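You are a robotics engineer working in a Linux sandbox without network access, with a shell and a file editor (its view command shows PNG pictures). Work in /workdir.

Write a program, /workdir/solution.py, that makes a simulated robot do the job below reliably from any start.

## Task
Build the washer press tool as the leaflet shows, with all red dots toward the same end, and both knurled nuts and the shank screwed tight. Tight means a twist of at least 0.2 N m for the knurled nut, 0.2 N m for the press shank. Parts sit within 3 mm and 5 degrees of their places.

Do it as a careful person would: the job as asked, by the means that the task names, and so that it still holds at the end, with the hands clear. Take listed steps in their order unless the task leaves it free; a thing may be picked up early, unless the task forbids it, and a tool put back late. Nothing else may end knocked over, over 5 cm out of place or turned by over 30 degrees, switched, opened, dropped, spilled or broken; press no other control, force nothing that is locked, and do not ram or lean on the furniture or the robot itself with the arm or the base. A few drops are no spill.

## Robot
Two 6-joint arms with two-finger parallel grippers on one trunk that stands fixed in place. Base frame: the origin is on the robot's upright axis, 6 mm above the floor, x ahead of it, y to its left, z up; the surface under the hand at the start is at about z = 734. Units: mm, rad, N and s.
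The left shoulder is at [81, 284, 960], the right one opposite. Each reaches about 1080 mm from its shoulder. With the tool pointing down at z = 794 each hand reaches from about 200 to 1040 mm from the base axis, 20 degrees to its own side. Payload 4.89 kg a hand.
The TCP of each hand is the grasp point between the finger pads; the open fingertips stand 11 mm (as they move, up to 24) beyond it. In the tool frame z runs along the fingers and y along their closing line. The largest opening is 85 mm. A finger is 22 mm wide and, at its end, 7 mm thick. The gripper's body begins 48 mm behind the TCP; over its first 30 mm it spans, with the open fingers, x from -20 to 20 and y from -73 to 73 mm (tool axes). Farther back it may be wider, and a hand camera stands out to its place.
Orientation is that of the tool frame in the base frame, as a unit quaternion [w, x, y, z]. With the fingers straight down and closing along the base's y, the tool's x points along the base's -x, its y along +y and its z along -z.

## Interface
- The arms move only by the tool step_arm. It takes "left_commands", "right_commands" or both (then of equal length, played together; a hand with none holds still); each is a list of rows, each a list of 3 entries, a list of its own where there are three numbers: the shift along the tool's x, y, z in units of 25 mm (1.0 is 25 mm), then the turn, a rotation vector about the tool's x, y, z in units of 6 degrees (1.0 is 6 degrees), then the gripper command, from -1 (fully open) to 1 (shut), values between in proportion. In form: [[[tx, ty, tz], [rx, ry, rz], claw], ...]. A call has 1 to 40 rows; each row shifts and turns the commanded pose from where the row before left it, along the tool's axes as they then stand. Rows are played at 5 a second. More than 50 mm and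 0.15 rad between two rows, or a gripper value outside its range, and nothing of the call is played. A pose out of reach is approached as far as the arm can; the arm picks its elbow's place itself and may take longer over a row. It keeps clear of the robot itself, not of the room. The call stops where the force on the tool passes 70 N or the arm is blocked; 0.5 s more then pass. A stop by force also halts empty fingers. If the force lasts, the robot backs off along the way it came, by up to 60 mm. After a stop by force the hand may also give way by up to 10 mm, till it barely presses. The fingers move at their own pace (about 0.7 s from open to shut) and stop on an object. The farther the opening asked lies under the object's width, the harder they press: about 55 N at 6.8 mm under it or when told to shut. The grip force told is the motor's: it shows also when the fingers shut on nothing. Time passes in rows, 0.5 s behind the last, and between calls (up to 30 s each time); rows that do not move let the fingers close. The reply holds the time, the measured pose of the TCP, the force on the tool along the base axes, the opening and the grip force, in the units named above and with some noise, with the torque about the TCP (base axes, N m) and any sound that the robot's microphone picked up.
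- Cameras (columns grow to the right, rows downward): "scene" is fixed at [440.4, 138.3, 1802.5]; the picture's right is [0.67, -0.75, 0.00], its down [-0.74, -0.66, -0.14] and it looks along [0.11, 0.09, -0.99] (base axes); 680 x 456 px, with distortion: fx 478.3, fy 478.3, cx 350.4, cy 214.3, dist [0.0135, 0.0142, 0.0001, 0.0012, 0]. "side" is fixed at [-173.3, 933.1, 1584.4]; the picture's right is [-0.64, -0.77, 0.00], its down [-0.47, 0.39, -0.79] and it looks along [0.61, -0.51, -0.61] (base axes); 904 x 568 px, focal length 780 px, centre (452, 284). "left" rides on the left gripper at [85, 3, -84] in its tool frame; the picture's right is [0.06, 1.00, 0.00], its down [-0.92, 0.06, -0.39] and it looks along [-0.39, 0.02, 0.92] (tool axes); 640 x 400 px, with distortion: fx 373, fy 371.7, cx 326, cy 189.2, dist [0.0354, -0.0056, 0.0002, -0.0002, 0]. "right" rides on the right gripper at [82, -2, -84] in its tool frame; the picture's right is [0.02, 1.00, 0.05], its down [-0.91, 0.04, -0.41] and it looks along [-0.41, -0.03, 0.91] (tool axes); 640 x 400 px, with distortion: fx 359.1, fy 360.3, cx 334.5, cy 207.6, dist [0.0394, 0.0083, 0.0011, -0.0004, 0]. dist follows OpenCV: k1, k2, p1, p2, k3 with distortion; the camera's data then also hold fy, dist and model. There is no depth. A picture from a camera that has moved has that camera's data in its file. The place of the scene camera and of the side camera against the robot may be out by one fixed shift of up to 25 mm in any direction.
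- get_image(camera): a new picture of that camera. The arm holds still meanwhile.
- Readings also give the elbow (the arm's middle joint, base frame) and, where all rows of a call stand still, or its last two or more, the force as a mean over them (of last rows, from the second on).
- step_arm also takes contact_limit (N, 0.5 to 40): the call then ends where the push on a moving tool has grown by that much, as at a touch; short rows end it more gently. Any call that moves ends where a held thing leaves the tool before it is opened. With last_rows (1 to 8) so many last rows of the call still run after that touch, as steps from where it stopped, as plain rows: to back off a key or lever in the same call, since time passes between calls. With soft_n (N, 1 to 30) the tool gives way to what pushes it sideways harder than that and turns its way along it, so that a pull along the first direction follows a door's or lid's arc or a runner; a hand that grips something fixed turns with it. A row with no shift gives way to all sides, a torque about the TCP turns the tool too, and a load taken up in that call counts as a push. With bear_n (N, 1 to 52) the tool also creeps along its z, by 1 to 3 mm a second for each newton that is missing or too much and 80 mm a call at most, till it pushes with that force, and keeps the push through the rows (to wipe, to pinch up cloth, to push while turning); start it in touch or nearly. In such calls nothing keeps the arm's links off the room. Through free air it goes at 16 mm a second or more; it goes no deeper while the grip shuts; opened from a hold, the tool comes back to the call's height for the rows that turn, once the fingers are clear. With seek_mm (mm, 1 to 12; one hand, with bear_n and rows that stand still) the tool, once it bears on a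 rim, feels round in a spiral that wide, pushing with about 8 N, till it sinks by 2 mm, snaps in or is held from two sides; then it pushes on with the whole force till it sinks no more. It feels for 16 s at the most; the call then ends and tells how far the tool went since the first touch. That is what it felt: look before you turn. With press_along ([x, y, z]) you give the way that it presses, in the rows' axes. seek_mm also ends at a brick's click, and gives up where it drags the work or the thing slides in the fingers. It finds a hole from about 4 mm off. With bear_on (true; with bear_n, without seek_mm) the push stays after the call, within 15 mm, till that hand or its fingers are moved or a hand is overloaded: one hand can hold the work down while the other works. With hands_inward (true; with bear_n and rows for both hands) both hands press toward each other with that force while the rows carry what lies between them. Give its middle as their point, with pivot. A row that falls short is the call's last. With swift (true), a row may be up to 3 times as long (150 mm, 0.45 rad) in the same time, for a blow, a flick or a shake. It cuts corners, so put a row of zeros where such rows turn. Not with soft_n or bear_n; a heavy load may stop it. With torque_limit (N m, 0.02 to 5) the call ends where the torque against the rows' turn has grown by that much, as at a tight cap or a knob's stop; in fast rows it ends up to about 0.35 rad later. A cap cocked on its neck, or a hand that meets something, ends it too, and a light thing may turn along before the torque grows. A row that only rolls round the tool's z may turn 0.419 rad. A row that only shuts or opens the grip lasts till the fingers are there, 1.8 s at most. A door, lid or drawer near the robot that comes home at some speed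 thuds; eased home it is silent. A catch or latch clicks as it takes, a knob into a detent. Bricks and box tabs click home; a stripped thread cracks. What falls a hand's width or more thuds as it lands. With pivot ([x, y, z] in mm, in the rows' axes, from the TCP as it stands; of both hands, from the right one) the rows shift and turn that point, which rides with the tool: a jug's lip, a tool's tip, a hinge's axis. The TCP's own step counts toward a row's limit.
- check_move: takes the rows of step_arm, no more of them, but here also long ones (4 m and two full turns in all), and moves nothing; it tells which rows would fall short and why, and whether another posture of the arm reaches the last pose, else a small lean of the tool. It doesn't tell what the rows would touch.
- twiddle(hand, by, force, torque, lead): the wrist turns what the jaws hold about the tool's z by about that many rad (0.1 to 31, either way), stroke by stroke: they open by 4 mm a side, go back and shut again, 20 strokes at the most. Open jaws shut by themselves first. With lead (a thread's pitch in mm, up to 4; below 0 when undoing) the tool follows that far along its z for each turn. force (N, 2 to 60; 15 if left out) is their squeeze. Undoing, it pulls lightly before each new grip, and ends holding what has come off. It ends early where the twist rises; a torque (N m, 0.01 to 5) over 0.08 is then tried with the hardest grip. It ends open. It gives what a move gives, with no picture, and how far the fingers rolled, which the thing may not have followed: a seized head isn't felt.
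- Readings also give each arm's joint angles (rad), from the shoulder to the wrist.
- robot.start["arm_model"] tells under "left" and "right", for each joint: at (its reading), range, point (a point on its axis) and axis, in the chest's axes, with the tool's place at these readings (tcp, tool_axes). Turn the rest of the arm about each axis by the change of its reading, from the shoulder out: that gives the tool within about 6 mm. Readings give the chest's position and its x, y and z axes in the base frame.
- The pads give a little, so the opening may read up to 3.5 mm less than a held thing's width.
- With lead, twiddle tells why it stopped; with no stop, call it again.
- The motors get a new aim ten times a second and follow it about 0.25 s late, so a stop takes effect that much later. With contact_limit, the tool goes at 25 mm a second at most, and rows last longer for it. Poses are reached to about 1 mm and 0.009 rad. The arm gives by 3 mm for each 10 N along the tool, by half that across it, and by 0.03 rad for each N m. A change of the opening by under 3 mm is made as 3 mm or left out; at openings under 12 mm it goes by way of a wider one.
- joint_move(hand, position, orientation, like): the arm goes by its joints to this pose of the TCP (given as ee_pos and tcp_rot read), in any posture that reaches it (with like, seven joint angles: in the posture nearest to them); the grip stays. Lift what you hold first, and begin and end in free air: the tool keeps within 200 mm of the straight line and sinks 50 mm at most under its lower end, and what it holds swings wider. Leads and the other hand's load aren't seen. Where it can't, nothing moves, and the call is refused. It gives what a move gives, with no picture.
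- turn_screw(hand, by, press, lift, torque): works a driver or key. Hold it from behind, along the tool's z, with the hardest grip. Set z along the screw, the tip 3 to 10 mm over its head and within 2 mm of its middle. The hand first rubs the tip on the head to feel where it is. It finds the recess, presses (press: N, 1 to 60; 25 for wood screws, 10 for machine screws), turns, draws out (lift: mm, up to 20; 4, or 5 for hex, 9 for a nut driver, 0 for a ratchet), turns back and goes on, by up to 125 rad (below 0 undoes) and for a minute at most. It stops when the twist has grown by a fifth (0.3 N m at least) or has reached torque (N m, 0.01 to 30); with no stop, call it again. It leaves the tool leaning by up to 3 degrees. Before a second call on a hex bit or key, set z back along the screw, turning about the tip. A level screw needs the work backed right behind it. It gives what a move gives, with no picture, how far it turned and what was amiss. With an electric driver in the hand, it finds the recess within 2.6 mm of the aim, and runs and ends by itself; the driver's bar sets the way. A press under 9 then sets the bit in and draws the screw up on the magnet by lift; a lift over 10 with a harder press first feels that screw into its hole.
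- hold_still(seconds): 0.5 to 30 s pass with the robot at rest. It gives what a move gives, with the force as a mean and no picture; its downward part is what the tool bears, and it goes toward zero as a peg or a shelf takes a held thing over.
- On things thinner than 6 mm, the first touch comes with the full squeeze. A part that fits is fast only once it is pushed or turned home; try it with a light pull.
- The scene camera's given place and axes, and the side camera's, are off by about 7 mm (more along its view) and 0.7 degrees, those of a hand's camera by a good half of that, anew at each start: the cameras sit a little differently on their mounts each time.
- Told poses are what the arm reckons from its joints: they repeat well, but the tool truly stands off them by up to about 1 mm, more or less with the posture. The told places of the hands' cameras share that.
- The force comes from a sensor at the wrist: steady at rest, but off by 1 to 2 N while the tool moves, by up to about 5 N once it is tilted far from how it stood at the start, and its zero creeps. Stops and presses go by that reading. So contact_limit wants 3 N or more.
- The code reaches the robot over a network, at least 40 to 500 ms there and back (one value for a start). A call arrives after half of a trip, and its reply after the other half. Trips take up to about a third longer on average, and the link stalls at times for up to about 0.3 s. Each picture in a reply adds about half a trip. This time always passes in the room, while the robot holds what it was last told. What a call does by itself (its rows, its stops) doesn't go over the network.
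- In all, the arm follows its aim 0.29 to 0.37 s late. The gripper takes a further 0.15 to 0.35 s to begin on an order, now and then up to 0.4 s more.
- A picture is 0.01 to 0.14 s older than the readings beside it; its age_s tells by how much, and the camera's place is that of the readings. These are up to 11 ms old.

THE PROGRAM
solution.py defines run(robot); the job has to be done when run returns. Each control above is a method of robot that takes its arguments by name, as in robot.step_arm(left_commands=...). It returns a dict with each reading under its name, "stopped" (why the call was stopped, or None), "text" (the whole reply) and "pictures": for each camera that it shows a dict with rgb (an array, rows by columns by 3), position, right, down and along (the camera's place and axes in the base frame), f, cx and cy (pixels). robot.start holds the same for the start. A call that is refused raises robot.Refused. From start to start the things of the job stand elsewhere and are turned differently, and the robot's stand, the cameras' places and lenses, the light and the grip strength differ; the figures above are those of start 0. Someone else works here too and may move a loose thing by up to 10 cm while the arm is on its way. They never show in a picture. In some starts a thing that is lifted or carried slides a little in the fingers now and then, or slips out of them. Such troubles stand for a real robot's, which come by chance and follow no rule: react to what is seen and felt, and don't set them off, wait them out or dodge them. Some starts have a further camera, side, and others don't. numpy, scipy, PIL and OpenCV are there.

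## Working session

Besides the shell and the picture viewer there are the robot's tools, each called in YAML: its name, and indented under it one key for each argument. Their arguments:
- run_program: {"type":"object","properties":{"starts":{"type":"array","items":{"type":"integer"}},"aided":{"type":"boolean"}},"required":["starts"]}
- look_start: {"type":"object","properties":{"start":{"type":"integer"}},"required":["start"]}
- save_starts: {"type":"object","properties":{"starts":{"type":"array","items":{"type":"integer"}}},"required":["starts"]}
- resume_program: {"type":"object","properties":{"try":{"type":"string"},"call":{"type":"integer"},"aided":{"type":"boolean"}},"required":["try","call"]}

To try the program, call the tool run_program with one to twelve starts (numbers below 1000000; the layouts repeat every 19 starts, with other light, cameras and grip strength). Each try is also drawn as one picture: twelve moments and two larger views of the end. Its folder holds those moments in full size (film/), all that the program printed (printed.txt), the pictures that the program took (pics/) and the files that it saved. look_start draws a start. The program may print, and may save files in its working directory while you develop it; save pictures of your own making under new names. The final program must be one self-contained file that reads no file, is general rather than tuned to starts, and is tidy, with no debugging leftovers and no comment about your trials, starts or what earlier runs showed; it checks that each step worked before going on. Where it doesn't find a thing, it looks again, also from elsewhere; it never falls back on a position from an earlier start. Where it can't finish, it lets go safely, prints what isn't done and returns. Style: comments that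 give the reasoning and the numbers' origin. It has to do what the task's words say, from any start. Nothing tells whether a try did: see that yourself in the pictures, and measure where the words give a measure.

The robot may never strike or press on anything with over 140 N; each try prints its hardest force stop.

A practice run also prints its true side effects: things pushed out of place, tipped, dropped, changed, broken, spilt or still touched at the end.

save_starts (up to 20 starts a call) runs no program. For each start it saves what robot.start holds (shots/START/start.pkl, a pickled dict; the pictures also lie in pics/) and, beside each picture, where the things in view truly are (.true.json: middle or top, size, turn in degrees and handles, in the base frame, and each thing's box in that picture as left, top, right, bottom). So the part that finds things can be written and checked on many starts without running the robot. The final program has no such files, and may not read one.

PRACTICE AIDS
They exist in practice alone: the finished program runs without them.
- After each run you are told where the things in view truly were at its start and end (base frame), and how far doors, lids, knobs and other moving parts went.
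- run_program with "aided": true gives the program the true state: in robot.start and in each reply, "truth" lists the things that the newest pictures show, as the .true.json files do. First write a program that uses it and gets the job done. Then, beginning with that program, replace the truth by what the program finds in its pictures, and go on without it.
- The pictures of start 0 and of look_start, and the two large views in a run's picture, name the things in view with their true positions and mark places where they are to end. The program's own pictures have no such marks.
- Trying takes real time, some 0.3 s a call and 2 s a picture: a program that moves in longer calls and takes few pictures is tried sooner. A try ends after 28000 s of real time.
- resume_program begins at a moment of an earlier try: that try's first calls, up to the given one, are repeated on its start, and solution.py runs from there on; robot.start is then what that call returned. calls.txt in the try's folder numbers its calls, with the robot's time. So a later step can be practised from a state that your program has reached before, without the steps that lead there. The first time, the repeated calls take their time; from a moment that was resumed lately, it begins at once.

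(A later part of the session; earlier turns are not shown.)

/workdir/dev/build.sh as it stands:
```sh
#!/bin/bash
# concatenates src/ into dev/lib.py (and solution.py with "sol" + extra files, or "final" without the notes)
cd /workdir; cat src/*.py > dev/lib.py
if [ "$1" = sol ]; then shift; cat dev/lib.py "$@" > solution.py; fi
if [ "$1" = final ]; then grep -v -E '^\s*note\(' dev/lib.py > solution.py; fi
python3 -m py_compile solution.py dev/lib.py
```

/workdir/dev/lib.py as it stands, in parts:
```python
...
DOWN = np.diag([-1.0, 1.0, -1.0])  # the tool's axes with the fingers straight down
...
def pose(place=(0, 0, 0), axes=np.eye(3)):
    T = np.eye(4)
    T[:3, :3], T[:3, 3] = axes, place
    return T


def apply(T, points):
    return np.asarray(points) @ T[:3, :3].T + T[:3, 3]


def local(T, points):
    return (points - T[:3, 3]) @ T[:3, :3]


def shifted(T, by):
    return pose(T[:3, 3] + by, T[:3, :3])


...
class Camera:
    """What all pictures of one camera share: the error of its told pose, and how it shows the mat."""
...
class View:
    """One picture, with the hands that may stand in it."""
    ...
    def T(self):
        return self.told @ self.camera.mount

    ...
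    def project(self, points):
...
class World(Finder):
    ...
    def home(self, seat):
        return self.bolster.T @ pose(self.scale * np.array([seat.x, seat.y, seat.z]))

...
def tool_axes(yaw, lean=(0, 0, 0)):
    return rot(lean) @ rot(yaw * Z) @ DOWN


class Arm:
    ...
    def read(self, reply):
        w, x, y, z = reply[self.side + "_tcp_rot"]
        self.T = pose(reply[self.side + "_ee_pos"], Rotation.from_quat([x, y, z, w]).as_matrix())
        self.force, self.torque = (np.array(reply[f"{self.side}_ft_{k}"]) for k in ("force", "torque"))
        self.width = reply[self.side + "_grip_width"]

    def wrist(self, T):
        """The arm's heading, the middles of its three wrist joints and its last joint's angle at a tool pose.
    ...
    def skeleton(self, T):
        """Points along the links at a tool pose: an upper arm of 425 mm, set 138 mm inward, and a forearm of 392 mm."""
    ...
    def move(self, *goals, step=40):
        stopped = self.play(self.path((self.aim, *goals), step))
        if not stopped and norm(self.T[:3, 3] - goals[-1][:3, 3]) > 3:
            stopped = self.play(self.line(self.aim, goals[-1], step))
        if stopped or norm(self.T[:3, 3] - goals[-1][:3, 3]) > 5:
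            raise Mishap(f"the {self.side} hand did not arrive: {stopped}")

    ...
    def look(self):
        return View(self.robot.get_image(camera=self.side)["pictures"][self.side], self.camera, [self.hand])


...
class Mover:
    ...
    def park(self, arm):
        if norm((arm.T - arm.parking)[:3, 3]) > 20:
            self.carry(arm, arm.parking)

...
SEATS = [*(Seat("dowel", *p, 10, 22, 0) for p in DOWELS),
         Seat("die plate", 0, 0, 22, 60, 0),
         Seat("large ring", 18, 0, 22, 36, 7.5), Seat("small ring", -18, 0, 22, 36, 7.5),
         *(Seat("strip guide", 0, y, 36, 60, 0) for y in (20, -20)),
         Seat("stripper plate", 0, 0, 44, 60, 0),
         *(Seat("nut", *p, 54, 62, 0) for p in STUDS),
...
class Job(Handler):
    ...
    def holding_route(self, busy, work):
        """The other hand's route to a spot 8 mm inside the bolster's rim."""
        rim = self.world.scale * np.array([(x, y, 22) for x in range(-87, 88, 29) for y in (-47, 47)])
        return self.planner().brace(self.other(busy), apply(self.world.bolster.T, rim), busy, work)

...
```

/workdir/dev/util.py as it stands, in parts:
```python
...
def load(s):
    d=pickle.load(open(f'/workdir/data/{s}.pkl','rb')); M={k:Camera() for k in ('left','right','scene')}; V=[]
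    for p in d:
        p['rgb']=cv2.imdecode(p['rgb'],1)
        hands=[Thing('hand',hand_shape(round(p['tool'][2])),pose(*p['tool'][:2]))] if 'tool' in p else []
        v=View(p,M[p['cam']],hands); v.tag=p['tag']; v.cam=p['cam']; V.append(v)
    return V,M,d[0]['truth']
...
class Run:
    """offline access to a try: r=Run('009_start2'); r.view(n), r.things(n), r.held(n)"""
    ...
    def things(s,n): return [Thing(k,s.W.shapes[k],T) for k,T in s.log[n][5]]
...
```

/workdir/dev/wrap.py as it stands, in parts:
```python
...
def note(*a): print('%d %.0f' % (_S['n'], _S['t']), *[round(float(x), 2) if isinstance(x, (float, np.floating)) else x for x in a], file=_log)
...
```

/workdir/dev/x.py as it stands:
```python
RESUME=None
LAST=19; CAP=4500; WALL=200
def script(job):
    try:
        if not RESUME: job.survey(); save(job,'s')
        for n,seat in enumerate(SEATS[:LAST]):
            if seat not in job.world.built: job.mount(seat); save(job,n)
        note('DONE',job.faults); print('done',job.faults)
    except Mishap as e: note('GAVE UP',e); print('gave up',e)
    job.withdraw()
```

View /workdir/dev/a.jpg

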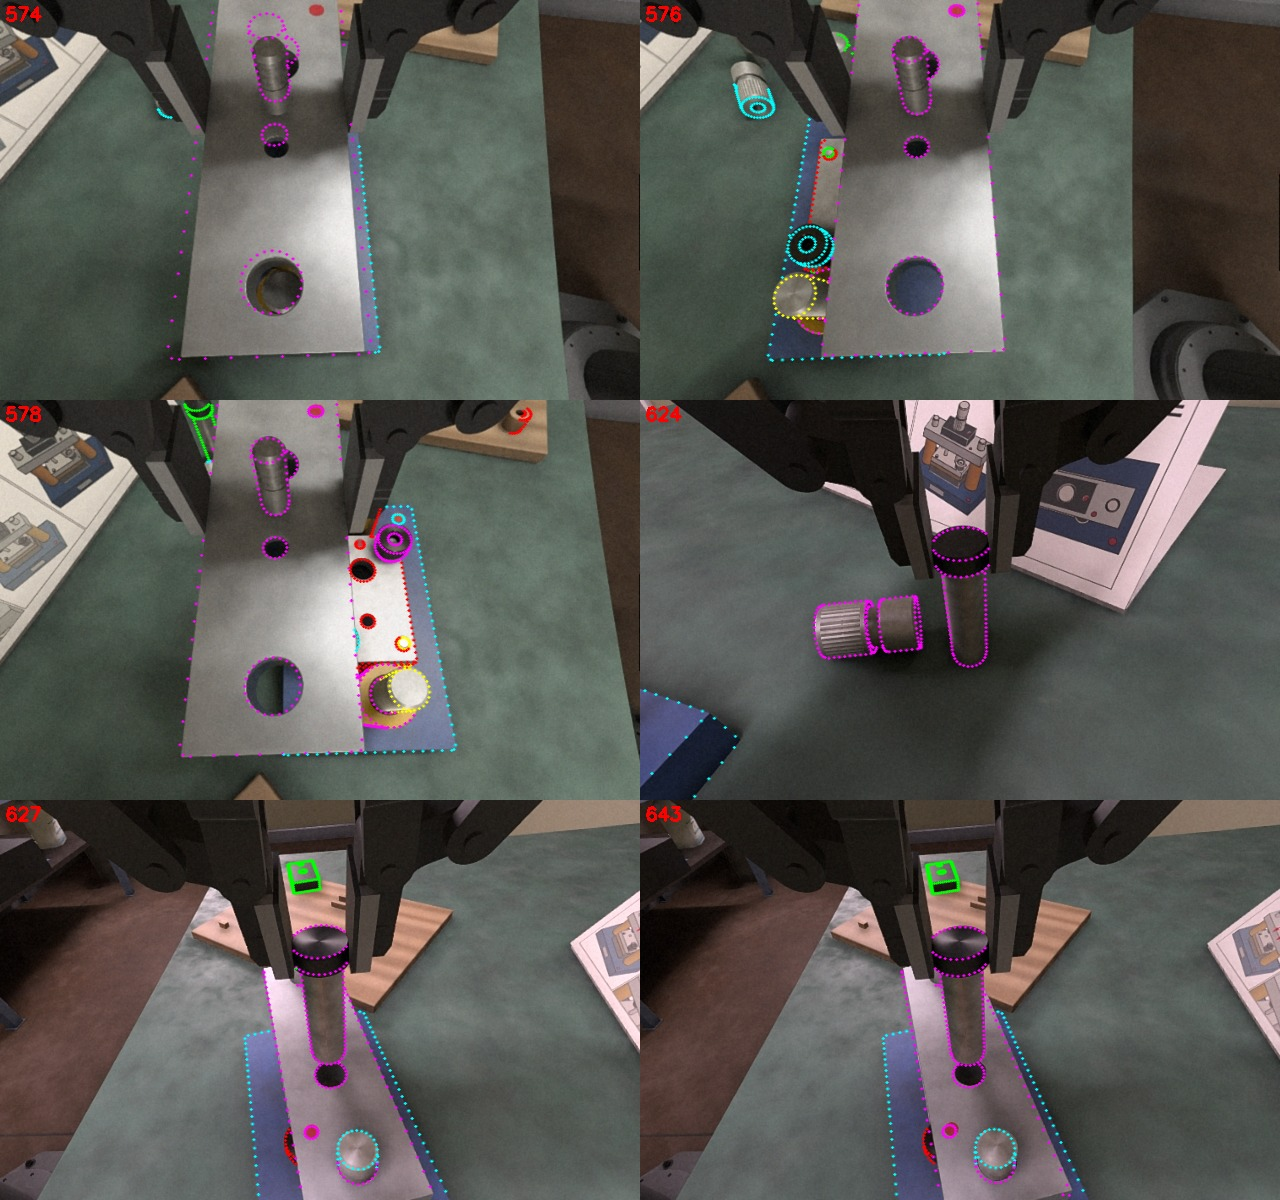

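```bash
cd /workdir; sed -n 1,252p src/30_view.py
```

```text
# ---------------------------------------------------------------------------
# Pictures, and fitting shapes to their edges
# ---------------------------------------------------------------------------

def sample(image, uv):
    """Bilinear values of an image at an array of (column, row) places; zero outside."""
    grid = uv.reshape(-1, uv.shape[-2], 2).astype(np.float32)
    return cv2.remap(image, grid, None, cv2.INTER_LINEAR).reshape(uv.shape[:-1] + image.shape[2:])


def log_colour(rgb):
    """Brightness, red over green and blue over green as logarithms.

    Exposure and colour cast then only add constants, which drop out of every difference.
    The offset keeps the grain of dark places small.
    """
    r, g, b = cv2.split(np.log(rgb + np.float32(16)))
    return cv2.merge([(r + g + b) / 3, r - g, b - g])


class Camera:
    """What all pictures of one camera share: the error of its told pose, and how it shows the mat."""

    def __init__(self):
        self.mount, self.mat = np.eye(4), np.zeros(3, np.float32)

    def learn_mat(self, views):
        pixels = np.vstack([log_colour(cv2.blur(v.rgb, (9, 9))[::6, ::6]).reshape(-1, 3) for v in views])
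        self.mat = np.median(pixels[np.argsort(pixels @ NOT_GREEN)[:len(pixels) // 3]], axis=0)
        for _ in range(3):
            self.mat = np.median(pixels[is_mat(pixels - self.mat)], axis=0)


# Tests on log colours less the mat's. Each limit lies halfway between the mat and the nearest other
# surface: along NOT_GREEN the floor, wood and paper lie 0.24 or more off the mat, the bolster is
# 0.3 bluer, wood has 0.33 more red over blue, and paper is 0.4 brighter.
NOT_GREEN = np.float32([0, 2, 1])


def is_mat(c):
    return (c @ NOT_GREEN < 0.15) & (c[..., 1] < 0.12) & ~is_blue(c) & ~is_wood(c)


def is_blue(c):
    return c[..., 2] - c[..., 1] > 0.17


def is_wood(c):
    return c[..., 1] - c[..., 2] > 0.2


def is_paper(c):
    return (c[..., 0] > 0.2) & ~is_mat(c) & ~is_blue(c) & ~is_wood(c)


def is_red(c):
    """The dots are 0.6 or more redder than the mat; wood, brass and the springs lose blue as well."""
    return c[..., 1] + 0.7 * c[..., 2] > 0.45


class View:
    """One picture, with the hands that may stand in it."""

    def __init__(self, picture, camera, hands=()):
        self.rgb = np.asarray(picture["rgb"], np.uint8)
        axes = np.array([picture[k] for k in ("right", "down", "along")]).T
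        self.told = pose(picture["position"], rot(rotvec(axes)))
        self.camera, self.hands = camera, list(hands)
        self.focal = np.array([picture["f"], picture.get("fy", picture["f"])])
        self.principal = np.array([picture["cx"], picture["cy"]]) - 0.5
        self.dist = np.array(picture.get("dist", np.zeros(5)), float)
        self.size = np.array(self.rgb.shape[1::-1])

    @property
    def T(self):
        return self.told @ self.camera.mount

    @property
    def eye(self):
        return self.T[:3, 3]

    def project(self, points):
        p = local(self.T, points)
        depth = np.maximum(p[..., 2], 1e-3)
        # Clipping keeps the lens polynomial from folding far points back into the picture.
        x, y = np.clip(p[..., 0] / depth, -1.5, 1.5), np.clip(p[..., 1] / depth, -1.1, 1.1)
        k1, k2, p1, p2, k3 = self.dist
        r2 = x * x + y * y
        gain = 1 + r2 * (k1 + r2 * (k2 + r2 * k3)) + 2 * (p1 * y + p2 * x)
        return np.stack([x * gain + p2 * r2, y * gain + p1 * r2], -1) * self.focal + self.principal

    def rays(self, uv):
        flat = ((np.asarray(uv, float) - self.principal) / self.focal).reshape(-1, 1, 2)
        flat = cv2.undistortPoints(flat, np.eye(3), self.dist)[:, 0]
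        return unit(np.c_[flat, np.ones(len(flat))]) @ self.T[:3, :3].T

    def inside(self, uv, border=3):
        return ((uv > border) & (uv < self.size - 1 - border)).all(-1)

    @cached_property
    def smooth(self):
        return cv2.GaussianBlur(self.rgb.astype(np.float32), (0, 0), 0.6)

    @property
    def colour(self):
        return log_colour(self.smooth) - self.camera.mat

    def laid_on(self, grid):
        """The colours at a grid of points, and which of the points are in sight."""
        uv, coarse = self.project(grid), grid[::6, ::6]
        covered = self.hidden(coarse.reshape(-1, 3), self.hands, 3).reshape(coarse.shape[:2])
        return sample(self.colour, uv), self.inside(uv, 5) & (cv2.resize(np.uint8(covered), grid.shape[1::-1]) == 0)

    def hidden(self, points, things, grow=1.0):
        """Which points lie behind any of these things."""
        eye, middle = self.eye, points.mean(0)
        spread, way = norm(points - middle, axis=1).max(), middle - eye
        out = np.zeros(len(points), bool)
        for other in things:
            offset = other.centre - eye
            miss = norm(offset - way * np.clip(offset @ way / (way @ way), 0, 1))
            if miss < spread + other.shape.radius + grow:
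                out |= other.shape.hides(local(other.T, eye), local(other.T, points), grow)
        return out

    def outline(self, thing, others=()):
        """The visible contour: its points, their pixels, the normals there and their weights."""
        points, ways = thing.contour(self.eye)
        uv = self.project(points)
        seen = self.inside(uv)
        if seen.any():
            # The rays end 2 mm early, or else a face that is flush with its surroundings might count as hidden.
            seen &= ~self.hidden(points + 2 * unit(self.eye - points), [t for t in others if t is not thing], 0.0)
            seen &= ~self.hidden(points, self.hands, 1.0)
        points, ways, uv = points[seen], ways[seen], uv[seen]
        along = unit(self.project(points + 0.1 * ways) - uv)
        # An edge that runs along the line of sight covers few pixels and counts for little.
        weight = norm(np.cross(ways, unit(points - self.eye)), axis=1)
        return points, uv, along[:, ::-1] * (1, -1), weight

    def nearest_edges(self, uv, normals, reach):
        """For each place, how far along its normal the likeliest edge lies, and how clear it is (0..1)."""
        step = max(0.5, reach / 16)
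        offsets = np.arange(-reach - 3 * step, reach + 3.5 * step, step)
        line = uv[:, None] + offsets[:, None] * normals[:, None]
        along = (normals[:, ::-1] * (1, -1))[:, None]
        profile = sum(sample(self.smooth, line + k * along) for k in (-1, 0, 1)) / 3 + 16
        # One divisor for a whole profile: a logarithm would pull each edge toward its dark side.
        profile = (profile / profile.mean(1, keepdims=True)) @ CONTRASTS
        strength = norm(profile[:, 2:] - profile[:, :-2], axis=2) / (2 * step)
        a, b, c = strength[:, :-2], strength[:, 1:-1], strength[:, 2:]
        offsets = offsets[2:-2]
        peaks = (b >= a) & (b > c) & self.inside(line[:, 2:-2], 2 + 2 * step)
        best = (peaks * b ** 0.7 * np.exp(-(offsets / reach) ** 2)).argmax(1)
        a, b, c, found = (v[np.arange(len(uv)), best] for v in (a, b, c, peaks))
        fine = np.clip(0.5 * (c - a) / np.maximum(2 * b - a - c, 1e-6), -1, 1)
        return offsets[best] + step * fine, found * b ** 2 / (b ** 2 + FAINT_EDGE ** 2)


# Brightness and two hue differences. Shadows change brightness alone, so hue counts for more.
CONTRASTS = np.float32([[1 / 3, 1 / 3, 1 / 3], [1.5, -1.5, 0], [0, -1.2, 1.2]]).T
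FAINT_EDGE = 0.05  # log contrast per pixel that is about twice the grain of the pictures


def edge_equations(view, thing, others, reach):
    """Contour points, the pixels that each moves per mm of shift, the pixels it is off, and weights."""
    points, uv, normals, weight = view.outline(thing, others)
    if not len(points):
        return points, points, np.zeros(0), np.zeros(0)
    off, clear = view.nearest_edges(uv, normals, reach)
    moved = view.project(points + 0.1 * np.eye(3)[:, None])
    return points, ((moved - uv) * normals).sum(2).T / 0.1, off, weight * clear


def robust_step(rows, off, weight, reach, sigma, drift):
    """Least squares that discounts stray edges; sigma holds the summed steps (drift) near zero."""
    step = np.zeros(rows.shape[1])
    for width in (reach, reach / 2, reach / 3, reach / 4):
        w = weight / (1 + ((off - rows @ step) / max(width, 0.6)) ** 2) ** 2
        step = np.linalg.solve((rows.T * w) @ rows + np.diag(sigma ** -2.0),
                               (rows.T * w) @ off - drift * sigma ** -2.0)
    return step


def best_views(views, point, count=6):
    seeing = [v for v in views if v.inside(v.project(point), 8)]
    return sorted(seeing, key=lambda v: norm(v.eye - point))[:count]


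# How far a fit may shift (mm) and turn (rad) a thing, along and about the axes of its frame.
RESTING = np.array([20, 20, 0.5, 1e-3, 1e-3, 0.3])
UPRIGHT = np.array([20, 20, 5, 1e-4, 1e-4, 0.3])
LOOSE = np.array([20, 20, 20, 0.3, 0.3, 0.3])
CLOSE = (6, 4, 3, 2, 1.5)  # pixels to search for edges in a close picture, round by round; 6 are about 3 mm


def fit(thing, views, others=(), reaches=(4, 3, 2, 1.5), sigma=RESTING, frame=None):
    """The thing, moved to where its contour best lies on the edges in the views."""
    others = [t for t in others if t is not thing]
    frame = pose(thing.centre) if frame is None else frame
    origin, axes, drift = frame[:3, 3], frame[:3, :3], np.zeros(6)
    for reach in reaches if views else ():
        parts = [edge_equations(view, thing, others, reach) for view in views]
        points, slope, off, weight = map(np.concatenate, zip(*parts))
        rows = np.c_[slope @ axes, np.cross(points - origin, slope) @ axes]
        step = robust_step(rows, off, weight / max(1, reach / 2) ** 2, reach, sigma, drift)
        drift += step
        thing = thing.at(shifted(turned(thing.T, axes @ step[3:], origin), axes @ step[:3]))
    return thing


def match(thing, views, others=(), ends=False):
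    """The share of the thing's visible contour, or only of its ends, that lies on an edge to within about a pixel."""
    hits, count = 0, 3 if ends else 15  # the start keeps a few lucky points from making a match
    for view in views:
        points, uv, normals, weight = view.outline(thing, others)
        if len(uv):
            if ends:
                weight *= (unit(view.project(points + thing.axis) - uv) * normals).sum(1) ** 2
            off, clear = view.nearest_edges(uv, normals, 2)
            hits, count = hits + weight @ (clear * np.exp(-(off / 1.2) ** 2)), count + weight.sum()
    return hits / count


def calibrate(bolster, views, reaches):
    """Fit the bolster's place and size together with the mount of the camera that took the views.

    The hand rolls and leans between the views, so an error of the mount moves the bolster's
    image differently in each and can be told from the bolster's place.
    """
    camera = views[0].camera
    # Bolster: shift, turn (it lies level), size. Mount: the stated 4 mm and 0.4 degrees.
    sigma = np.r_[50, 50, 50, 3e-4, 3e-4, 1, 0.1, 3, 3, 4, 0.005, 0.005, 0.005]
    drift = np.zeros(13)
    for reach in reaches:
        rows, offs, weights = [], [], []
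        for view in views:
            points, slope, off, weight = edge_equations(view, bolster, (), reach)
            arm, own = points - bolster.T[:3, 3], slope @ view.T[:3, :3]
            rows.append(np.c_[slope, np.cross(arm, slope), (arm * slope).sum(1),
                              -own, -np.cross(local(view.T, points), own)])
            offs.append(off)
            weights.append(weight)
        off, weight = np.concatenate(offs), np.concatenate(weights)
        step = robust_step(np.vstack(rows), off, weight / max(1, reach / 2) ** 2, reach, sigma, drift)
        drift += step
        bolster.T = shifted(turned(bolster.T, step[3:6], bolster.T[:3, 3]), step[:3])
        bolster.shape = bolster.shape.scaled(1 + step[6])
        camera.mount = camera.mount @ pose(step[7:10], rot(step[10:]))
    return (weight * (np.abs(off) < 1)).sum() / max(weight.sum(), 1)
```

```bash
cd /workdir/dev; cat > q.py <<'EOF'
from util import *
import lib; lib.note=lambda *a:0
np.set_printoptions(precision=0,suppress=True,linewidth=200)
r=Run('021_start67'); J=r.job; W=J.world; L,R=J.arms
sh=W.built.pop(SEATS[-1]); W.things.remove(sh)
work=pose(apply(W.home(SEATS[-1]),42*Z),DOWN); route=J.holding_route(R,work); T=route[2]
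print(W.level,T[:3,3],np.degrees(np.arccos(-T[2,2])),local(W.bolster.T,apply(T,24*Z)));print(L.wrist(T)[1]); print(L.skeleton(T)[:5]); print(R.wrist(work)[1]); print([(t.kind,t.centre) for t in W.things if t.kind in('board','leaflet','bench')])
ims=[]
for cam in ('scene','side'):
    f=sorted(glob.glob(f'/workdir/runs/021_start67/pics/*{cam}.png')) or glob.glob(f'/workdir/shots/10/pics/*{cam}.png')
    if not f: continue
    p=json.load(open(f[-1][:-4]+'.json')); im=cv2.imread(f[-1]); p['rgb']=im; v=View(p,Camera())
    for P,c in ((L.skeleton(T),(0,0,255)),(R.skeleton(work),(255,0,0))):
        for u in v.project(P): cv2.circle(im,tuple(int(x) for x in u),2,c,-1)
    ims.append(cv2.resize(im,(760,500)))
cv2.imwrite('a.jpg',np.hstack(ims))
EOF
OMP_NUM_THREADS=1 timeout 200 python3 q.py
```

```text
744.581325335257 [646. -93. 792.] 60.160568488736445 [ 81. -40.  36.]
[[538.  87. 913.]
 [483. 108. 832.]
 [530. 226. 832.]]
[[   9.  292.  960.]
 [ 338.  155. 1193.]
 [ 388.  284. 1193.]
 [ 530.  226.  832.]
 [ 483.  108.  832.]]
[[ 731.  -60. 1138.]
 [ 635.  -91. 1138.]
 [ 675. -212. 1138.]]
[('leaflet', array([1060., -120.,  865.])), ('board', array([ 624., -399.,  750.])), ('board', array([704., 172., 750.]))]
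```

View /workdir/dev/a.jpg

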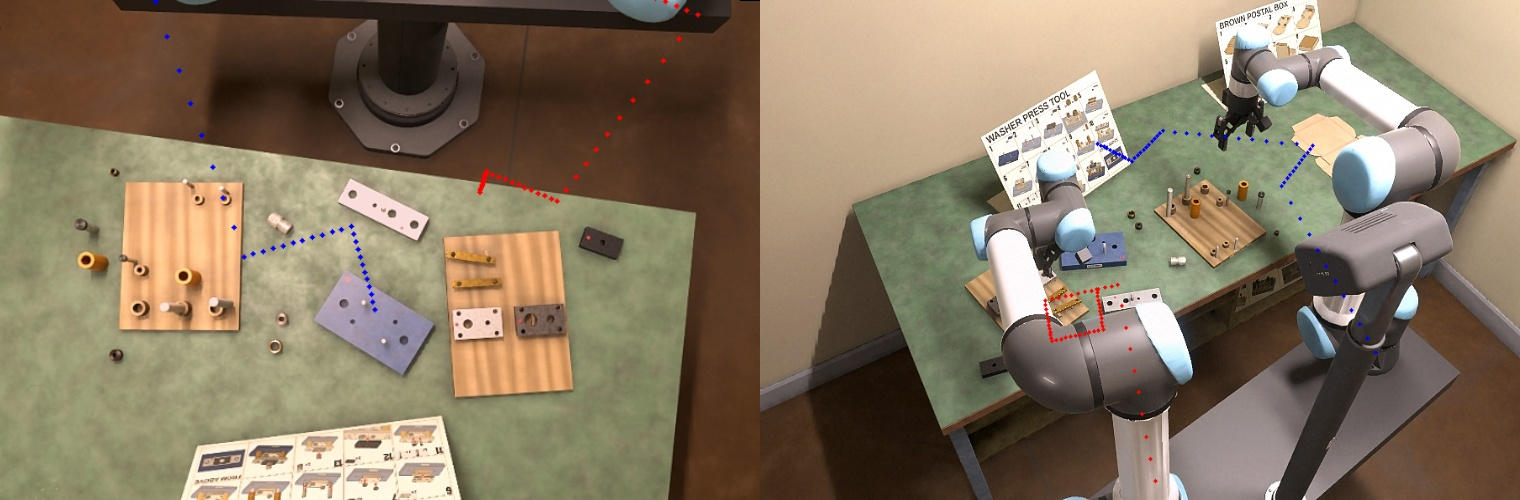

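```bash
cd /workdir/dev; cat >> q.py <<'EOF'
pickle.dump(route,open('/workdir/dev/route.pkl','wb'))
EOF
OMP_NUM_THREADS=1 timeout 200 python3 q.py >/dev/null; cd ..; cat > dev/y.py <<'EOF'
def script(job):
    route=_pickle.load(open('/workdir/dev/route.pkl','rb')); L,R=job.arms
    job.park(L); job.park(R); L.opening=0
    L.move(shifted(route[1],40*Z)); L.move(shifted(route[2],40*Z),step=20)
    for k in range(10):
        step=L.T[:3,:3].T@(-5*Z)
        r=job.robot.step_arm(left_commands=[[(step/25).tolist(),[0,0,0],1]]+[[[0,0,0],[0,0,0],1]]*2); L.read(r)
        note(L.T[:3,3],L.force,np.array(r['left_joint angles']),r['left_elbow'],L.wrist(L.T)[1][2])
        if r['stopped'] or 'leant' in r['text'] or norm(L.force)>15: break
    for c in ('scene','side'):
        with suppress(Exception): job.robot.get_image(camera=c)
    R.move(pose((420,-250,900),tool_axes(1.57,1.2*X))); R.look()
EOF
dev/build.sh sol dev/wrap.py dev/x.py dev/y.py
```

```text
(no output)
```

run_program:
  starts: [67]
  aided: true

```text
start 67: the program ran to its end; ended at 40 s after 18 calls; force stops 0; side effects: press base is still touched; picture: runs/022_start67/film.png
truly, at the start (base frame, mm): press tool bolster middle [731.0, -59.0, 774.0], turned -120.0 degrees; die plate middle [717.0, 225.0, 770.0], turned -84.0 degrees; stripper plate middle [727.0, 118.0, 769.0], turned -84.0 degrees; punch plate middle [531.0, -50.0, 765.0], turned 65.0 degrees; backing plate middle [576.0, 336.0, 752.0], turned -108.0 degrees; locating dowel middle [511.0, -327.0, 778.0], turned 63.0 degrees; small die ring middle [479.0, -532.0, 752.0], turned 117.0 degrees; strip guide middle [657.0, 116.0, 768.0], turned -84.0 degrees; guide pillar middle [709.0, -311.0, 808.0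], turned 130.0 degrees; urethane spring middle [645.0, -545.0, 773.0], turned -8.0 degrees; small punch middle [640.0, -479.0, 786.0], turned 111.0 degrees; locating dowel middle [502.0, -389.0, 778.0], turned 10.0 degrees; large die ring middle [780.0, -228.0, 752.0], turned -83.0 degrees; strip guide middle [612.0, 104.0, 768.0], turned 84.0 degrees; guide pillar middle [720.0, -387.0, 808.0], turned -14.0 degrees; urethane spring middle [666.0, -376.0, 785.0], turned -9.0 degrees
truly, at the end (base frame, mm): press tool bolster middle [731.0, -59.0, 774.0], turned -120.0 degrees; die plate middle [717.0, 225.0, 770.0], turned -84.0 degrees; stripper plate middle [727.0, 118.0, 769.0], turned -84.0 degrees; punch plate middle [531.0, -50.0, 765.0], turned 65.0 degrees; backing plate middle [576.0, 336.0, 752.0], turned -108.0 degrees; locating dowel middle [511.0, -327.0, 778.0], turned 63.0 degrees; small die ring middle [479.0, -532.0, 752.0], turned 117.0 degrees; strip guide middle [657.0, 116.0, 768.0], turned -84.0 degrees; guide pillar middle [709.0, -311.0, 808.0], turned 130.0 degrees; urethane spring middle [645.0, -545.0, 773.0], turned -8.0 degrees; small punch middle [640.0, -479.0, 786.0], turned 111.0 degrees; locating dowel middle [502.0, -389.0, 778.0], turned 10.0 degrees; large die ring middle [780.0, -228.0, 752.0], turned -83.0 degrees; strip guide middle [612.0, 104.0, 768.0], turned 84.0 degrees; guide pillar middle [720.0, -387.0, 808.0], turned -14.0 degrees; urethane spring middle [666.0, -376.0, 785.0], turned -9.0 degrees
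```

```bash
cd /workdir; cut -c1-250 runs/022_start67/log.txt | tail -8; ls runs/022_start67/pics
```

```text
8 22 [646.1 -93.6 812.1] [ 4.   3.8 -0.5] [0.38 0.95 0.   1.76 3.66 1.01 1.13] [379.2, 286.1, 1207.9] [530.52 226.19 851.48]
9 23 [646.3 -93.4 807. ] [3.8 3.5 0.3] [0.38 0.96 0.   1.76 3.66 1.01 1.13] [381.0, 285.0, 1204.0] [530.65 226.39 846.39]
10 25 [646.1 -93.6 802. ] [4.2 4.1 0.4] [0.38 0.97 0.   1.76 3.67 1.01 1.13] [383.0, 284.1, 1199.9] [530.52 226.19 841.38]
11 27 [645.9 -93.6 796.9] [4.3 3.8 0.3] [0.38 0.98 0.   1.75 3.68 1.01 1.13] [386.1, 283.0, 1196.0] [530.34 226.19 836.28]
12 28 [646.2 -93.5 792.5] [ 4.   3.8 -0.1] [0.38 0.99 0.   1.75 3.69 1.01 1.13] [387.9, 282.9, 1193.1] [530.58 226.29 831.89]
13 30 [645.8 -93.4 787.2] [ 4.6  4.7 -0.1] [0.38 1.   0.   1.75 3.69 1.01 1.13] [390.8, 282.0, 1188.8] [530.2  226.39 826.58]
14 32 [646.1 -93.5 783.8] [3.4 4.6 4.4] [0.38 1.01 0.   1.74 3.7  1.01 1.13] [393.0, 280.9, 1185.0] [530.53 226.52 822.48]
18 39 saved end cpu 0.4 wall min 0.47
000_left.json
000_left.png
000_right.json
000_right.png
000_scene.json
000_scene.png
000_side.json
000_side.png
019_scene.json
019_scene.png
020_side.json
020_side.png
023_right.json
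023_right.png
```

```bash
cd /workdir; grep -c leant runs/022_start67/log.txt; python3 -c "
import cv2,numpy as np
d='runs/022_start67/pics/'
a=[cv2.resize(cv2.imread(d+f),(760,480)) for f in ('020_side.png','023_right.png')]
b=[cv2.resize(cv2.imread('runs/021_start67/film/'+f),(760,480)) for f in ('10_1879s.png','11_2248s.png')]
cv2.imwrite('dev/a.jpg',np.vstack([np.hstack(a),np.hstack(b)]))"; awk '$1>=705 && $1<=718' runs/021_start67/log.txt | cut -c1-140; sed -n 710,719p runs/021_start67/calls.txt
```

```text
0
705 2065 above [ 0.04  0.53 10.85] entry 7.54 [ 0.7 -0.2 -1.6]
708 2073 caught True [-0.2  0.4 -8. ]
713 2088 lean [646.7 -93.2 783.7] [-0.1 -1.2  0.2]
714 2090 lean [646.5 -93.  783.5] [-0.9  0.3 16.2]
715 2091 lean [646.4 -92.9 783.5] [-3.5  4.2 20.4]
716 2093 lean [646.4 -93.  783.5] [-6.   7.6 21.2]
717 2094   # step_arm {} | the left forearm leant on something, up to 77 N hardest press of base, trunk or arm so far: 75 N stops so far: 1 
717 2094 lean [649.2 -93.4 785.2] [0.7 0.7 0. ]
718 2096   # step_arm {} | the left forearm leant on something, up to 75 N hardest press of base, trunk or arm so far: 75 N stops so far: 2 
718 2096 brace [ 78.75 -34.02  32.37] [ 4.1  5.1 -1.7] [0.9 0.2 0. ]
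710 2077.1 s step_arm
711 2082.0 s step_arm
712 2085.4 s step_arm
713 2088.2 s step_arm
714 2089.9 s step_arm
715 2091.4 s step_arm
716 2093.0 s step_arm
717 2094.3 s step_arm
718 2095.7 s step_arm
719 2158.2 s twiddle
```

View /workdir/dev/a.jpg

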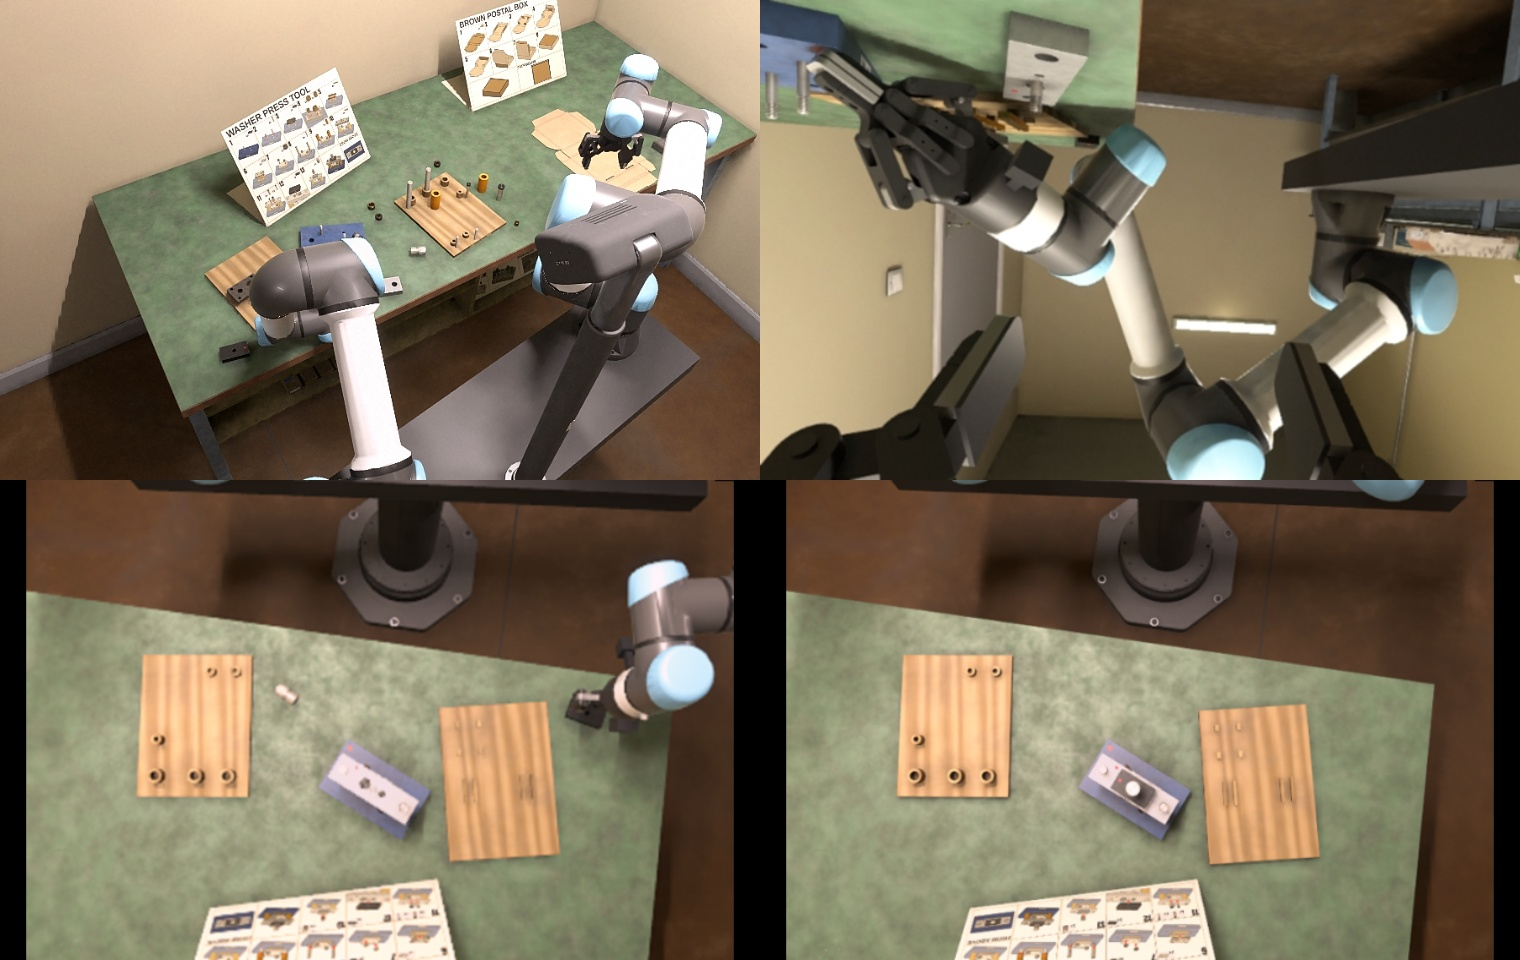

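```bash
cd /workdir; cat src/40_find.py; head -32 runs/021_start60/log.txt | cut -c1-120 | grep -i "dowel\|punch\|small s"; grep -A6 "saved 0" runs/021_start60/log.txt | cut -c1-140
```

```text
# ---------------------------------------------------------------------------
# Searching the pictures for parts
# ---------------------------------------------------------------------------

class Sheet:
    """The edge directions of one picture, laid flat on the bench.

    There a point at any height is found by a mere stretch from the spot under the camera,
    which makes it cheap to try a part in very many poses.
    """

    CELL = 1.25  # mm; about a pixel from the height of the survey

    def __init__(self, view, level):
        self.eye, self.height = view.eye, view.eye[2] - level
        grid = level_grid(self.eye - self.height, self.eye + self.height, self.CELL, level)
        colour, seen = view.laid_on(grid)
        weight = np.float32(seen * np.maximum(1 - (norm((grid - self.eye)[..., :2], axis=2) / self.height) ** 2, 0))
        dx, dy = (cv2.Scharr(colour * np.float32([1, 1.5, 1.2]), -1, *d, scale=1 / 32) for d in ((1, 0), (0, 1)))
        xx, yy, xy = (np.einsum("ijk,ijk->ij", a, b) for a, b in ((dx, dx), (dy, dy), (dx, dy)))
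        # Directions at twice their angle, so that light-to-dark and dark-to-light are the same.
        gain = weight / (xx + yy + FAINT_EDGE ** 2)
        self.field = cv2.merge([(yy - xx) * gain, -2 * xy * gain, weight])

    def stretch(self, points):
        return self.height / np.maximum(self.eye[2] - points[..., 2:], 1) / self.CELL

    def cells(self, points):
        return np.float32((points[..., :2] - self.eye[:2]) * self.stretch(points) + self.height / self.CELL)

    def erase(self, thing):
        points, ways = thing.contour(self.eye)
        strokes = self.cells(points[:, None] + ways[:, None] * [[-0.6], [0.6]] * thing.shape.spacing)
        cv2.polylines(self.field, np.int32(strokes.round()), False, (0, 0, 0), 4)

    def busy(self):
        """Where edges run several ways, as at a corner or a rim but not in the wood's grain, and the weights."""
        ways, weight = self.field[..., :2], cv2.blur(self.field[..., 2], (17, 17))
        busy = cv2.blur(norm(ways, axis=2), (17, 17)) - norm(cv2.blur(ways, (17, 17)), axis=2)
        grain = np.median(busy[weight > 0.2] / weight[weight > 0.2])
        return cv2.merge([busy - grain * weight, weight])

    def agreement(self, cells, points, ways):
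        """For rows of contour cells, how much of each follows edges, and how much of it is in sight."""
        sight = points - self.eye
        x, y = np.moveaxis(np.float32(unit(ways[..., :2] - sight[..., :2] * ways[..., 2:] / sight[..., 2:])), -1, 0)
        values = sample(self.field, cells)
        return np.array([(values[..., 0] * (x * x - y * y) + values[..., 1] * (2 * x * y)).sum(1), values[..., 2].sum(1)])


def nearest_sheets(sheets, spot):
    patch = level_grid(spot - 15, spot + 16, 10, spot[2])
    return sorted(sheets, key=lambda s: -sample(s.field, s.cells(patch))[..., 2].sum())[:4]


def best_shift(thing, spots, sheets):
    """The best of these shifts of a thing, with its score."""
    total = np.array([[0], [5]])  # the start keeps a few lucky points from winning
    for sheet in sheets:
        points, ways = thing.contour(sheet.eye - spots.mean(0))
        some = np.linspace(0, len(points) - 1, 40).astype(int)
        points, ways = points[some] + spots.mean(0), ways[some]
        shifts = np.float32(spots - spots.mean(0))[:, None, :2]
        total = total + sheet.agreement(sheet.cells(points) + shifts * np.float32(sheet.stretch(points)), points, ways)
    scores = total[0] / total[1]
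    return scores.max(), thing.at(shifted(thing.T, spots[scores.argmax()]))


def best_turn(thing, dot, sheets):
    """The best turn of a plate about its red dot, with its score."""
    own = apply(thing.T, thing.shape.dot[:3])
    points, ways = (a[::3] for a in thing.contour(own + 5000 * Z))
    turns = Rotation.from_rotvec(np.outer(np.arange(0, -2 * np.pi, -2 / thing.shape.size[0]), Z)).as_matrix()
    points, ways = dot + (points - own) @ turns, ways @ turns
    total = np.array([[0], [5]]) + sum(s.agreement(s.cells(points), points, ways) for s in sheets)
    scores = total[0] / total[1]
    return scores.max(), thing.at(pose(dot, turns[scores.argmax()].T) @ shifted(thing.T, -own))


def red_dots(views, level):
    """The points where rays through red specks of several pictures meet."""
    eyes, rays = [], []
    for view in views:
        colour = view.colour
        speck = cv2.morphologyEx(colour[..., 1], cv2.MORPH_TOPHAT, np.ones((31, 31))) > 0.3
        _, _, stats, centres = cv2.connectedComponentsWithStats(np.uint8(speck & is_red(colour)))
        for uv, (_, _, width, height, area) in zip(centres[1:], stats[1:]):
            if area >= max(8, 0.35 * max(width, height) ** 2):
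                eyes.append(view.eye)
                rays.append(view.rays(uv)[0])
    eyes, rays, dots = np.reshape(eyes, (-1, 3)), np.reshape(rays, (-1, 3)), []
    while len(rays) > 1 and len(dots) < 12:
        heights = level + np.arange(5, 60, 1.5)
        tries = (eyes + rays * ((heights[:, None] - eyes[:, 2]) / rays[:, 2])[..., None]).reshape(-1, 1, 3)
        votes = np.maximum(1 - (norm(np.cross(tries - eyes, rays), axis=2) / 2) ** 2, 0)
        met = votes[votes.sum(1).argmax()] > 0
        if met.sum() < 2:
            break
        across = np.eye(3) - rays[met, :, None] * rays[met, None]
        dots.append(np.linalg.lstsq(across.sum(0), np.einsum("nij,nj->i", across, eyes[met]), rcond=None)[0])
        rest = (norm(np.cross(dots[-1] - eyes, rays), axis=1) > 6) & ~met
        eyes, rays = eyes[rest], rays[rest]
    return dots


def overlap(a, b):
    """Whether two things would fill the same room. A pin may stand in a socket that is wide enough."""
    for pin, socket in ((a, b), (b, a)):
        if "socket" in socket.kind and pin.shape.round and norm(pin.T[:3, 3] - socket.T[:3, 3]) < 2.5:
            if pin.shape.rods[0, 4] < socket.shape.circles[0, 3] and pin.shape.size[2] > 2 * socket.shape.size[2]:
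                return False
    if norm(a.centre - b.centre) > a.shape.radius + b.shape.radius:
        return False
    return any(p.distance(np.vstack([q.centre, apply(q.T, q.shape.edges[0])])).min() < -2.5 for p, q in ((a, b), (b, a)))


def alike(a, b):
    return a.kind == b.kind and norm(a.centre - b.centre) < 6 and a.axis @ b.axis > 0.7


def evidence(thing, views, others):
    """By how much a thing matches better than the best chance outline on the bench, which gets about 0.33.

    A round part that is tipped has more ways to match by chance, and its flanks fit any straight edge.
    """
    quality = match(thing, views, others)
    if thing.shape.round and thing.axis[2] < 0.999:
        return min(quality, match(thing, views, others, ends=True)) - 0.42
    return quality - 0.33


# A thing that is there matches by 0.5 to 0.85, but steel on wood by as little as 0.43 in a blurred picture.
POOR_MATCH = 0.35
SURE, LIKELY = 0.15, 0.06  # evidence


class Finder:
    """The things known on the bench, and the search for those still missing."""

    def __init__(self, bench, bolster, leaflet):
        self.bench, self.bolster, self.level = bench, bolster, bench.T[2, 3]
        self.scale = bolster.shape.size[0] / KIT["bolster"][1].size[0]
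        self.shapes = {kind: shape.scaled(self.scale) for kind, (_, shape) in KIT.items()}
        self.things = [bolster] + [leaflet] * (leaflet is not None)
        self.doubts = []  # spots where the last wide search left edges unexplained
        self.ghosts = []  # likely things that turned out not to be there
        self.rails = []  # the middle of each pair of rails that a plate was found on

    def of_kind(self, kind):
        return [t for t in self.things if t.kind == kind]

    def besides(self, thing):
        return [t for t in self.things if t is not thing]

    def missing(self, kinds):
        return [kind for kind in kinds if len(self.of_kind(kind)) < KIT[kind][0]]

    def find(self, kinds, views, low, high, close=False):
        """Add the missing things of these kinds that the views show between two corners.

        Plates go first and parts that may lie any way round last: each find leaves less to search.
        What is only likely waits till the end, in case something better turns up.
        """
        sheets, erased, likely = [Sheet(view, self.level) for view in views], [], []
        dots = red_dots(views, self.level)
        # A plate may lean on a board's edge: 12 mm under half of its width make about 0.45 rad.
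        for tilts in ([(0, 0, 0)], list(product(np.linspace(-0.45, 0.45, 7), np.linspace(-0.3, 0.3, 7), [0]))):
            dots = [d for d in dots if all(t.distance(d) > 2 for t in self.things)]
            plates = [Thing(kind, self.shapes[kind], pose(axes=rot(tilt)))
                      for kind in self.missing(kinds) if self.shapes[kind].dot is not None for tilt in tilts]
            trials = [best_turn(t, dot, nearest_sheets(sheets, dot)) for t in plates for dot in dots]
            self.accept(self.refined(trials, views, LOOSE, close), views, SURE)
        rounds = [kind for kind in kinds if self.shapes[kind].round]
        parts = [kind for kind in rounds if "socket" not in kind]
        plates = [kind for kind in kinds if kind not in rounds]
        for group, tips in ((rounds, [0]), (["strip guide"], [0]), (["shank"], [70, 90, 110]), (parts, [90, 180]),
                            (parts, [30, 60, 120, 150]), (plates, [0, 90, 180, 270])):
            known = 0
            while known < len(self.things) and set(self.missing(group)) & set(kinds):
                known, trials = len(self.things), []
                for thing, sheet in product([t for t in self.things if t not in erased], sheets):
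                    sheet.erase(thing)
                erased, maps = list(self.things), [sheet.busy() for sheet in sheets]
                for kind, tip in product(self.missing(group), tips):
                    things = self.rests(kind, np.radians(tip))
                    for tile in self.tiles(sheets, maps, low, high, 2 * things[0].centre[2]) if things else ():
                        near = nearest_sheets(sheets, tile.mean(0) + things[0].centre[2] * Z)
                        trials += [best_shift(thing, tile, near) for thing in things]
                likely += self.accept(self.refined(trials, views, LOOSE if any(tips) else RESTING, close), views, SURE)
        self.accept([t for t in likely if t.shape.round and not any(alike(t, g) for g in self.ghosts)], views, LIKELY)
        if not close:
            self.note_doubts(sheets, low, high)

    def note_doubts(self, sheets, low, high):
        spots, busy = map(np.concatenate, zip(*self.busy_spots(sheets, [sheet.busy() for sheet in sheets], low, high, 20)))
        busy *= np.all([t.distance(spots + 10 * Z) > 9 for t in self.things if t.kind in KIT], axis=0)
        self.doubts = []
        while self.missing(PARTS) and busy.any() and len(self.doubts) < 6:
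            self.doubts.append(spots[busy.argmax()])
            busy[norm(spots - self.doubts[-1], axis=1) < 50] = 0

    def busy_spots(self, sheets, maps, low, high, height):
        """For each level top, the spots with unexplained edges at their foot or this high above, and how many."""
        for support in [self.bench] + [t for t in self.things if not t.shape.round and t.axis[2] > 0.999]:
            spots = level_grid(low, high, 4.5, support.T[2, 3] + support.shape.boxes[0, 3])
            totals = [sum(sample(m, s.cells(spots + z * Z)) for s, m in zip(sheets, maps)) for z in (8, height)]
            busy = np.maximum(*(t[..., 0] / (t[..., 1] + 0.3) for t in totals))
            keep = (support.distance(spots) < 8) & (busy > 0.1)  # a spring, the plainest part, gives 0.14
            spots, busy, keep = spots[keep], busy[keep], keep[keep]
            for other in self.things:
                if other.kind == "leaflet":
                    keep &= ~other.shape.hides(local(other.T, 9999 * Z), local(other.T, spots), 0)
                elif other is not support and "socket" not in other.kind:
                    keep &= other.distance(spots + 5 * Z) > (-4.5 if other.kind == "board" else 0)
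            yield spots[keep], busy[keep]

    def tiles(self, sheets, maps, low, high, height):
        """The busy spots in patches so small that a camera sees a part alike on all spots of one."""
        fine = level_grid((-1.5, -1.5), (2, 2), 1.5, 0).reshape(-1, 1, 3)
        for spots, _ in self.busy_spots(sheets, maps, low, high, height):
            patch = (spots // 45) @ (1, 1000, 0)
            yield from ((spots[patch == n] + fine).reshape(-1, 3) for n in np.unique(patch))

    def rests(self, kind, tip):
        """All ways to set a part down at the origin, a long one by its end, when tipped by this angle."""
        shape, things = self.shapes[kind], []
        if tip > 2 and shape.reversible:
            return things
        upright = shape.round and abs(np.sin(tip)) < 0.01
        spins = [0] if upright else np.arange(0, (2 - (kind == "strip guide")) * np.pi, 6 / shape.size.max())
        anchor = shape.middle if shape.size.max() < 1.9 * shape.size.min() else np.zeros(3) if shape.round else shape.circles[0, :3]
        for spin, rail in product(spins, [0] if shape.round else [0, RAIL * self.scale]):
            axes = rot(spin * Z) @ rot(tip * (Y if shape.round else X))
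            place = (rail - (shape.edges[0] @ axes[2]).min()) * Z - axes @ anchor * (1, 1, 0)
            things.append(Thing(kind, shape, pose(place, axes)))
        return things

    def refined(self, trials, views, sigma, close):
        """The best of these scored trials, fitted to the pictures."""
        fitted = []
        for score, thing in sorted(trials, key=lambda t: -t[0]):
            same = [t for t in fitted if t.kind == thing.kind]
            if score > 0.15 and len(same) < 12 and sum(alike(t, thing) for t in same) < 2:
                fitted.append(fit(thing, best_views(views, thing.centre), self.things, CLOSE[not close:], sigma))
        return [t for t in fitted if not self.is_rail(t)]

    def accept(self, things, views, least):
        """Take those with this much evidence, best first: a look-alike matches less well. Returns the likely rest."""
        while True:
            things = [t for t in things if self.missing([t.kind])
                      and not any(overlap(t, known) for known in self.things if known.kind in KIT)]
            rated = [(evidence(t, best_views(views, t.centre), self.things), t) for t in things]
            things = [t for rating, t in rated if rating > 0]
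            rating, best = max(rated, key=lambda r: r[0], default=(0, None))
            if rating < least:
                return things
            note("found", best.kind, best.centre, best.axis, rating) if len(views) < 20 or rating < .2 else 0
            self.things.append(best)
            if not best.shape.round and abs(best.T[2, 3] - self.level - self.scale * (BOARD + RAIL)) < 2:
                self.rails.append(best.T[:3, 3])

    def is_rail(self, thing):
        """A rail, 10 mm beside its pair's middle, has the very outline of a thin pin that lies on the board."""
        return (thing.kind in ("dowel", "small punch") and abs(thing.axis[2]) < 0.5
                and any(thing.distance(middle) < 16 for middle in self.rails))


89 132 found dowel socket [ 862.56 -343.6   738.82] [-0. -0.  1.] 0.19
89 132 found dowel socket [ 585.3  -221.31  749.77] [0. 0. 1.] 0.17
89 132 found small socket [ 743.16 -335.22  753.46] [-0. -0.  1.] 0.15
89 132 found large punch [890.04 261.43 750.2 ] [0.77 0.12 0.62] 0.11
89 132 found dowel [ 588.27 -204.88  765.58] [-0. -0.  1.] 0.09
89 132 found dowel [ 758.33 -312.23  765.75] [ 0. -0.  1.] 0.07
89 132 sweep: missing ['small punch']
93 171 measure dowel [-0.72 -0.37 -0.96] [0.48]
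93 171 take dowel left cost 0.01 at [ 587.55 -205.25  764.62] tilt 0.0 lean 0.0
121 220 measure dowel [-0.15 -0.09 -0.25] [0.55 0.56 0.3  0.4  0.4 ]
121 220 SEATED dowel [-0.15 -0.09 -0.25] [ 0.01  0.   -0.  ] 0.55
121 220 saved 0 cpu 347.91 wall min 15.28
126 232 measure dowel [-0.74 -1.36 -0.07] [0.43]
126 232 take dowel right cost 0.01 at [ 757.59 -313.59  765.68] tilt 0.0 lean 0.0
130 237 last look [-0.05  0.05 -0.01] 0.31
132 241 gripped 4.25 [-0.6 -0.6  0. ]
132 241 MISHAP the fingers closed to 12 mm, which is not the dowel's width
138 251 measure dowel [ 0.23  0.32 -0.05] [0.46]
```

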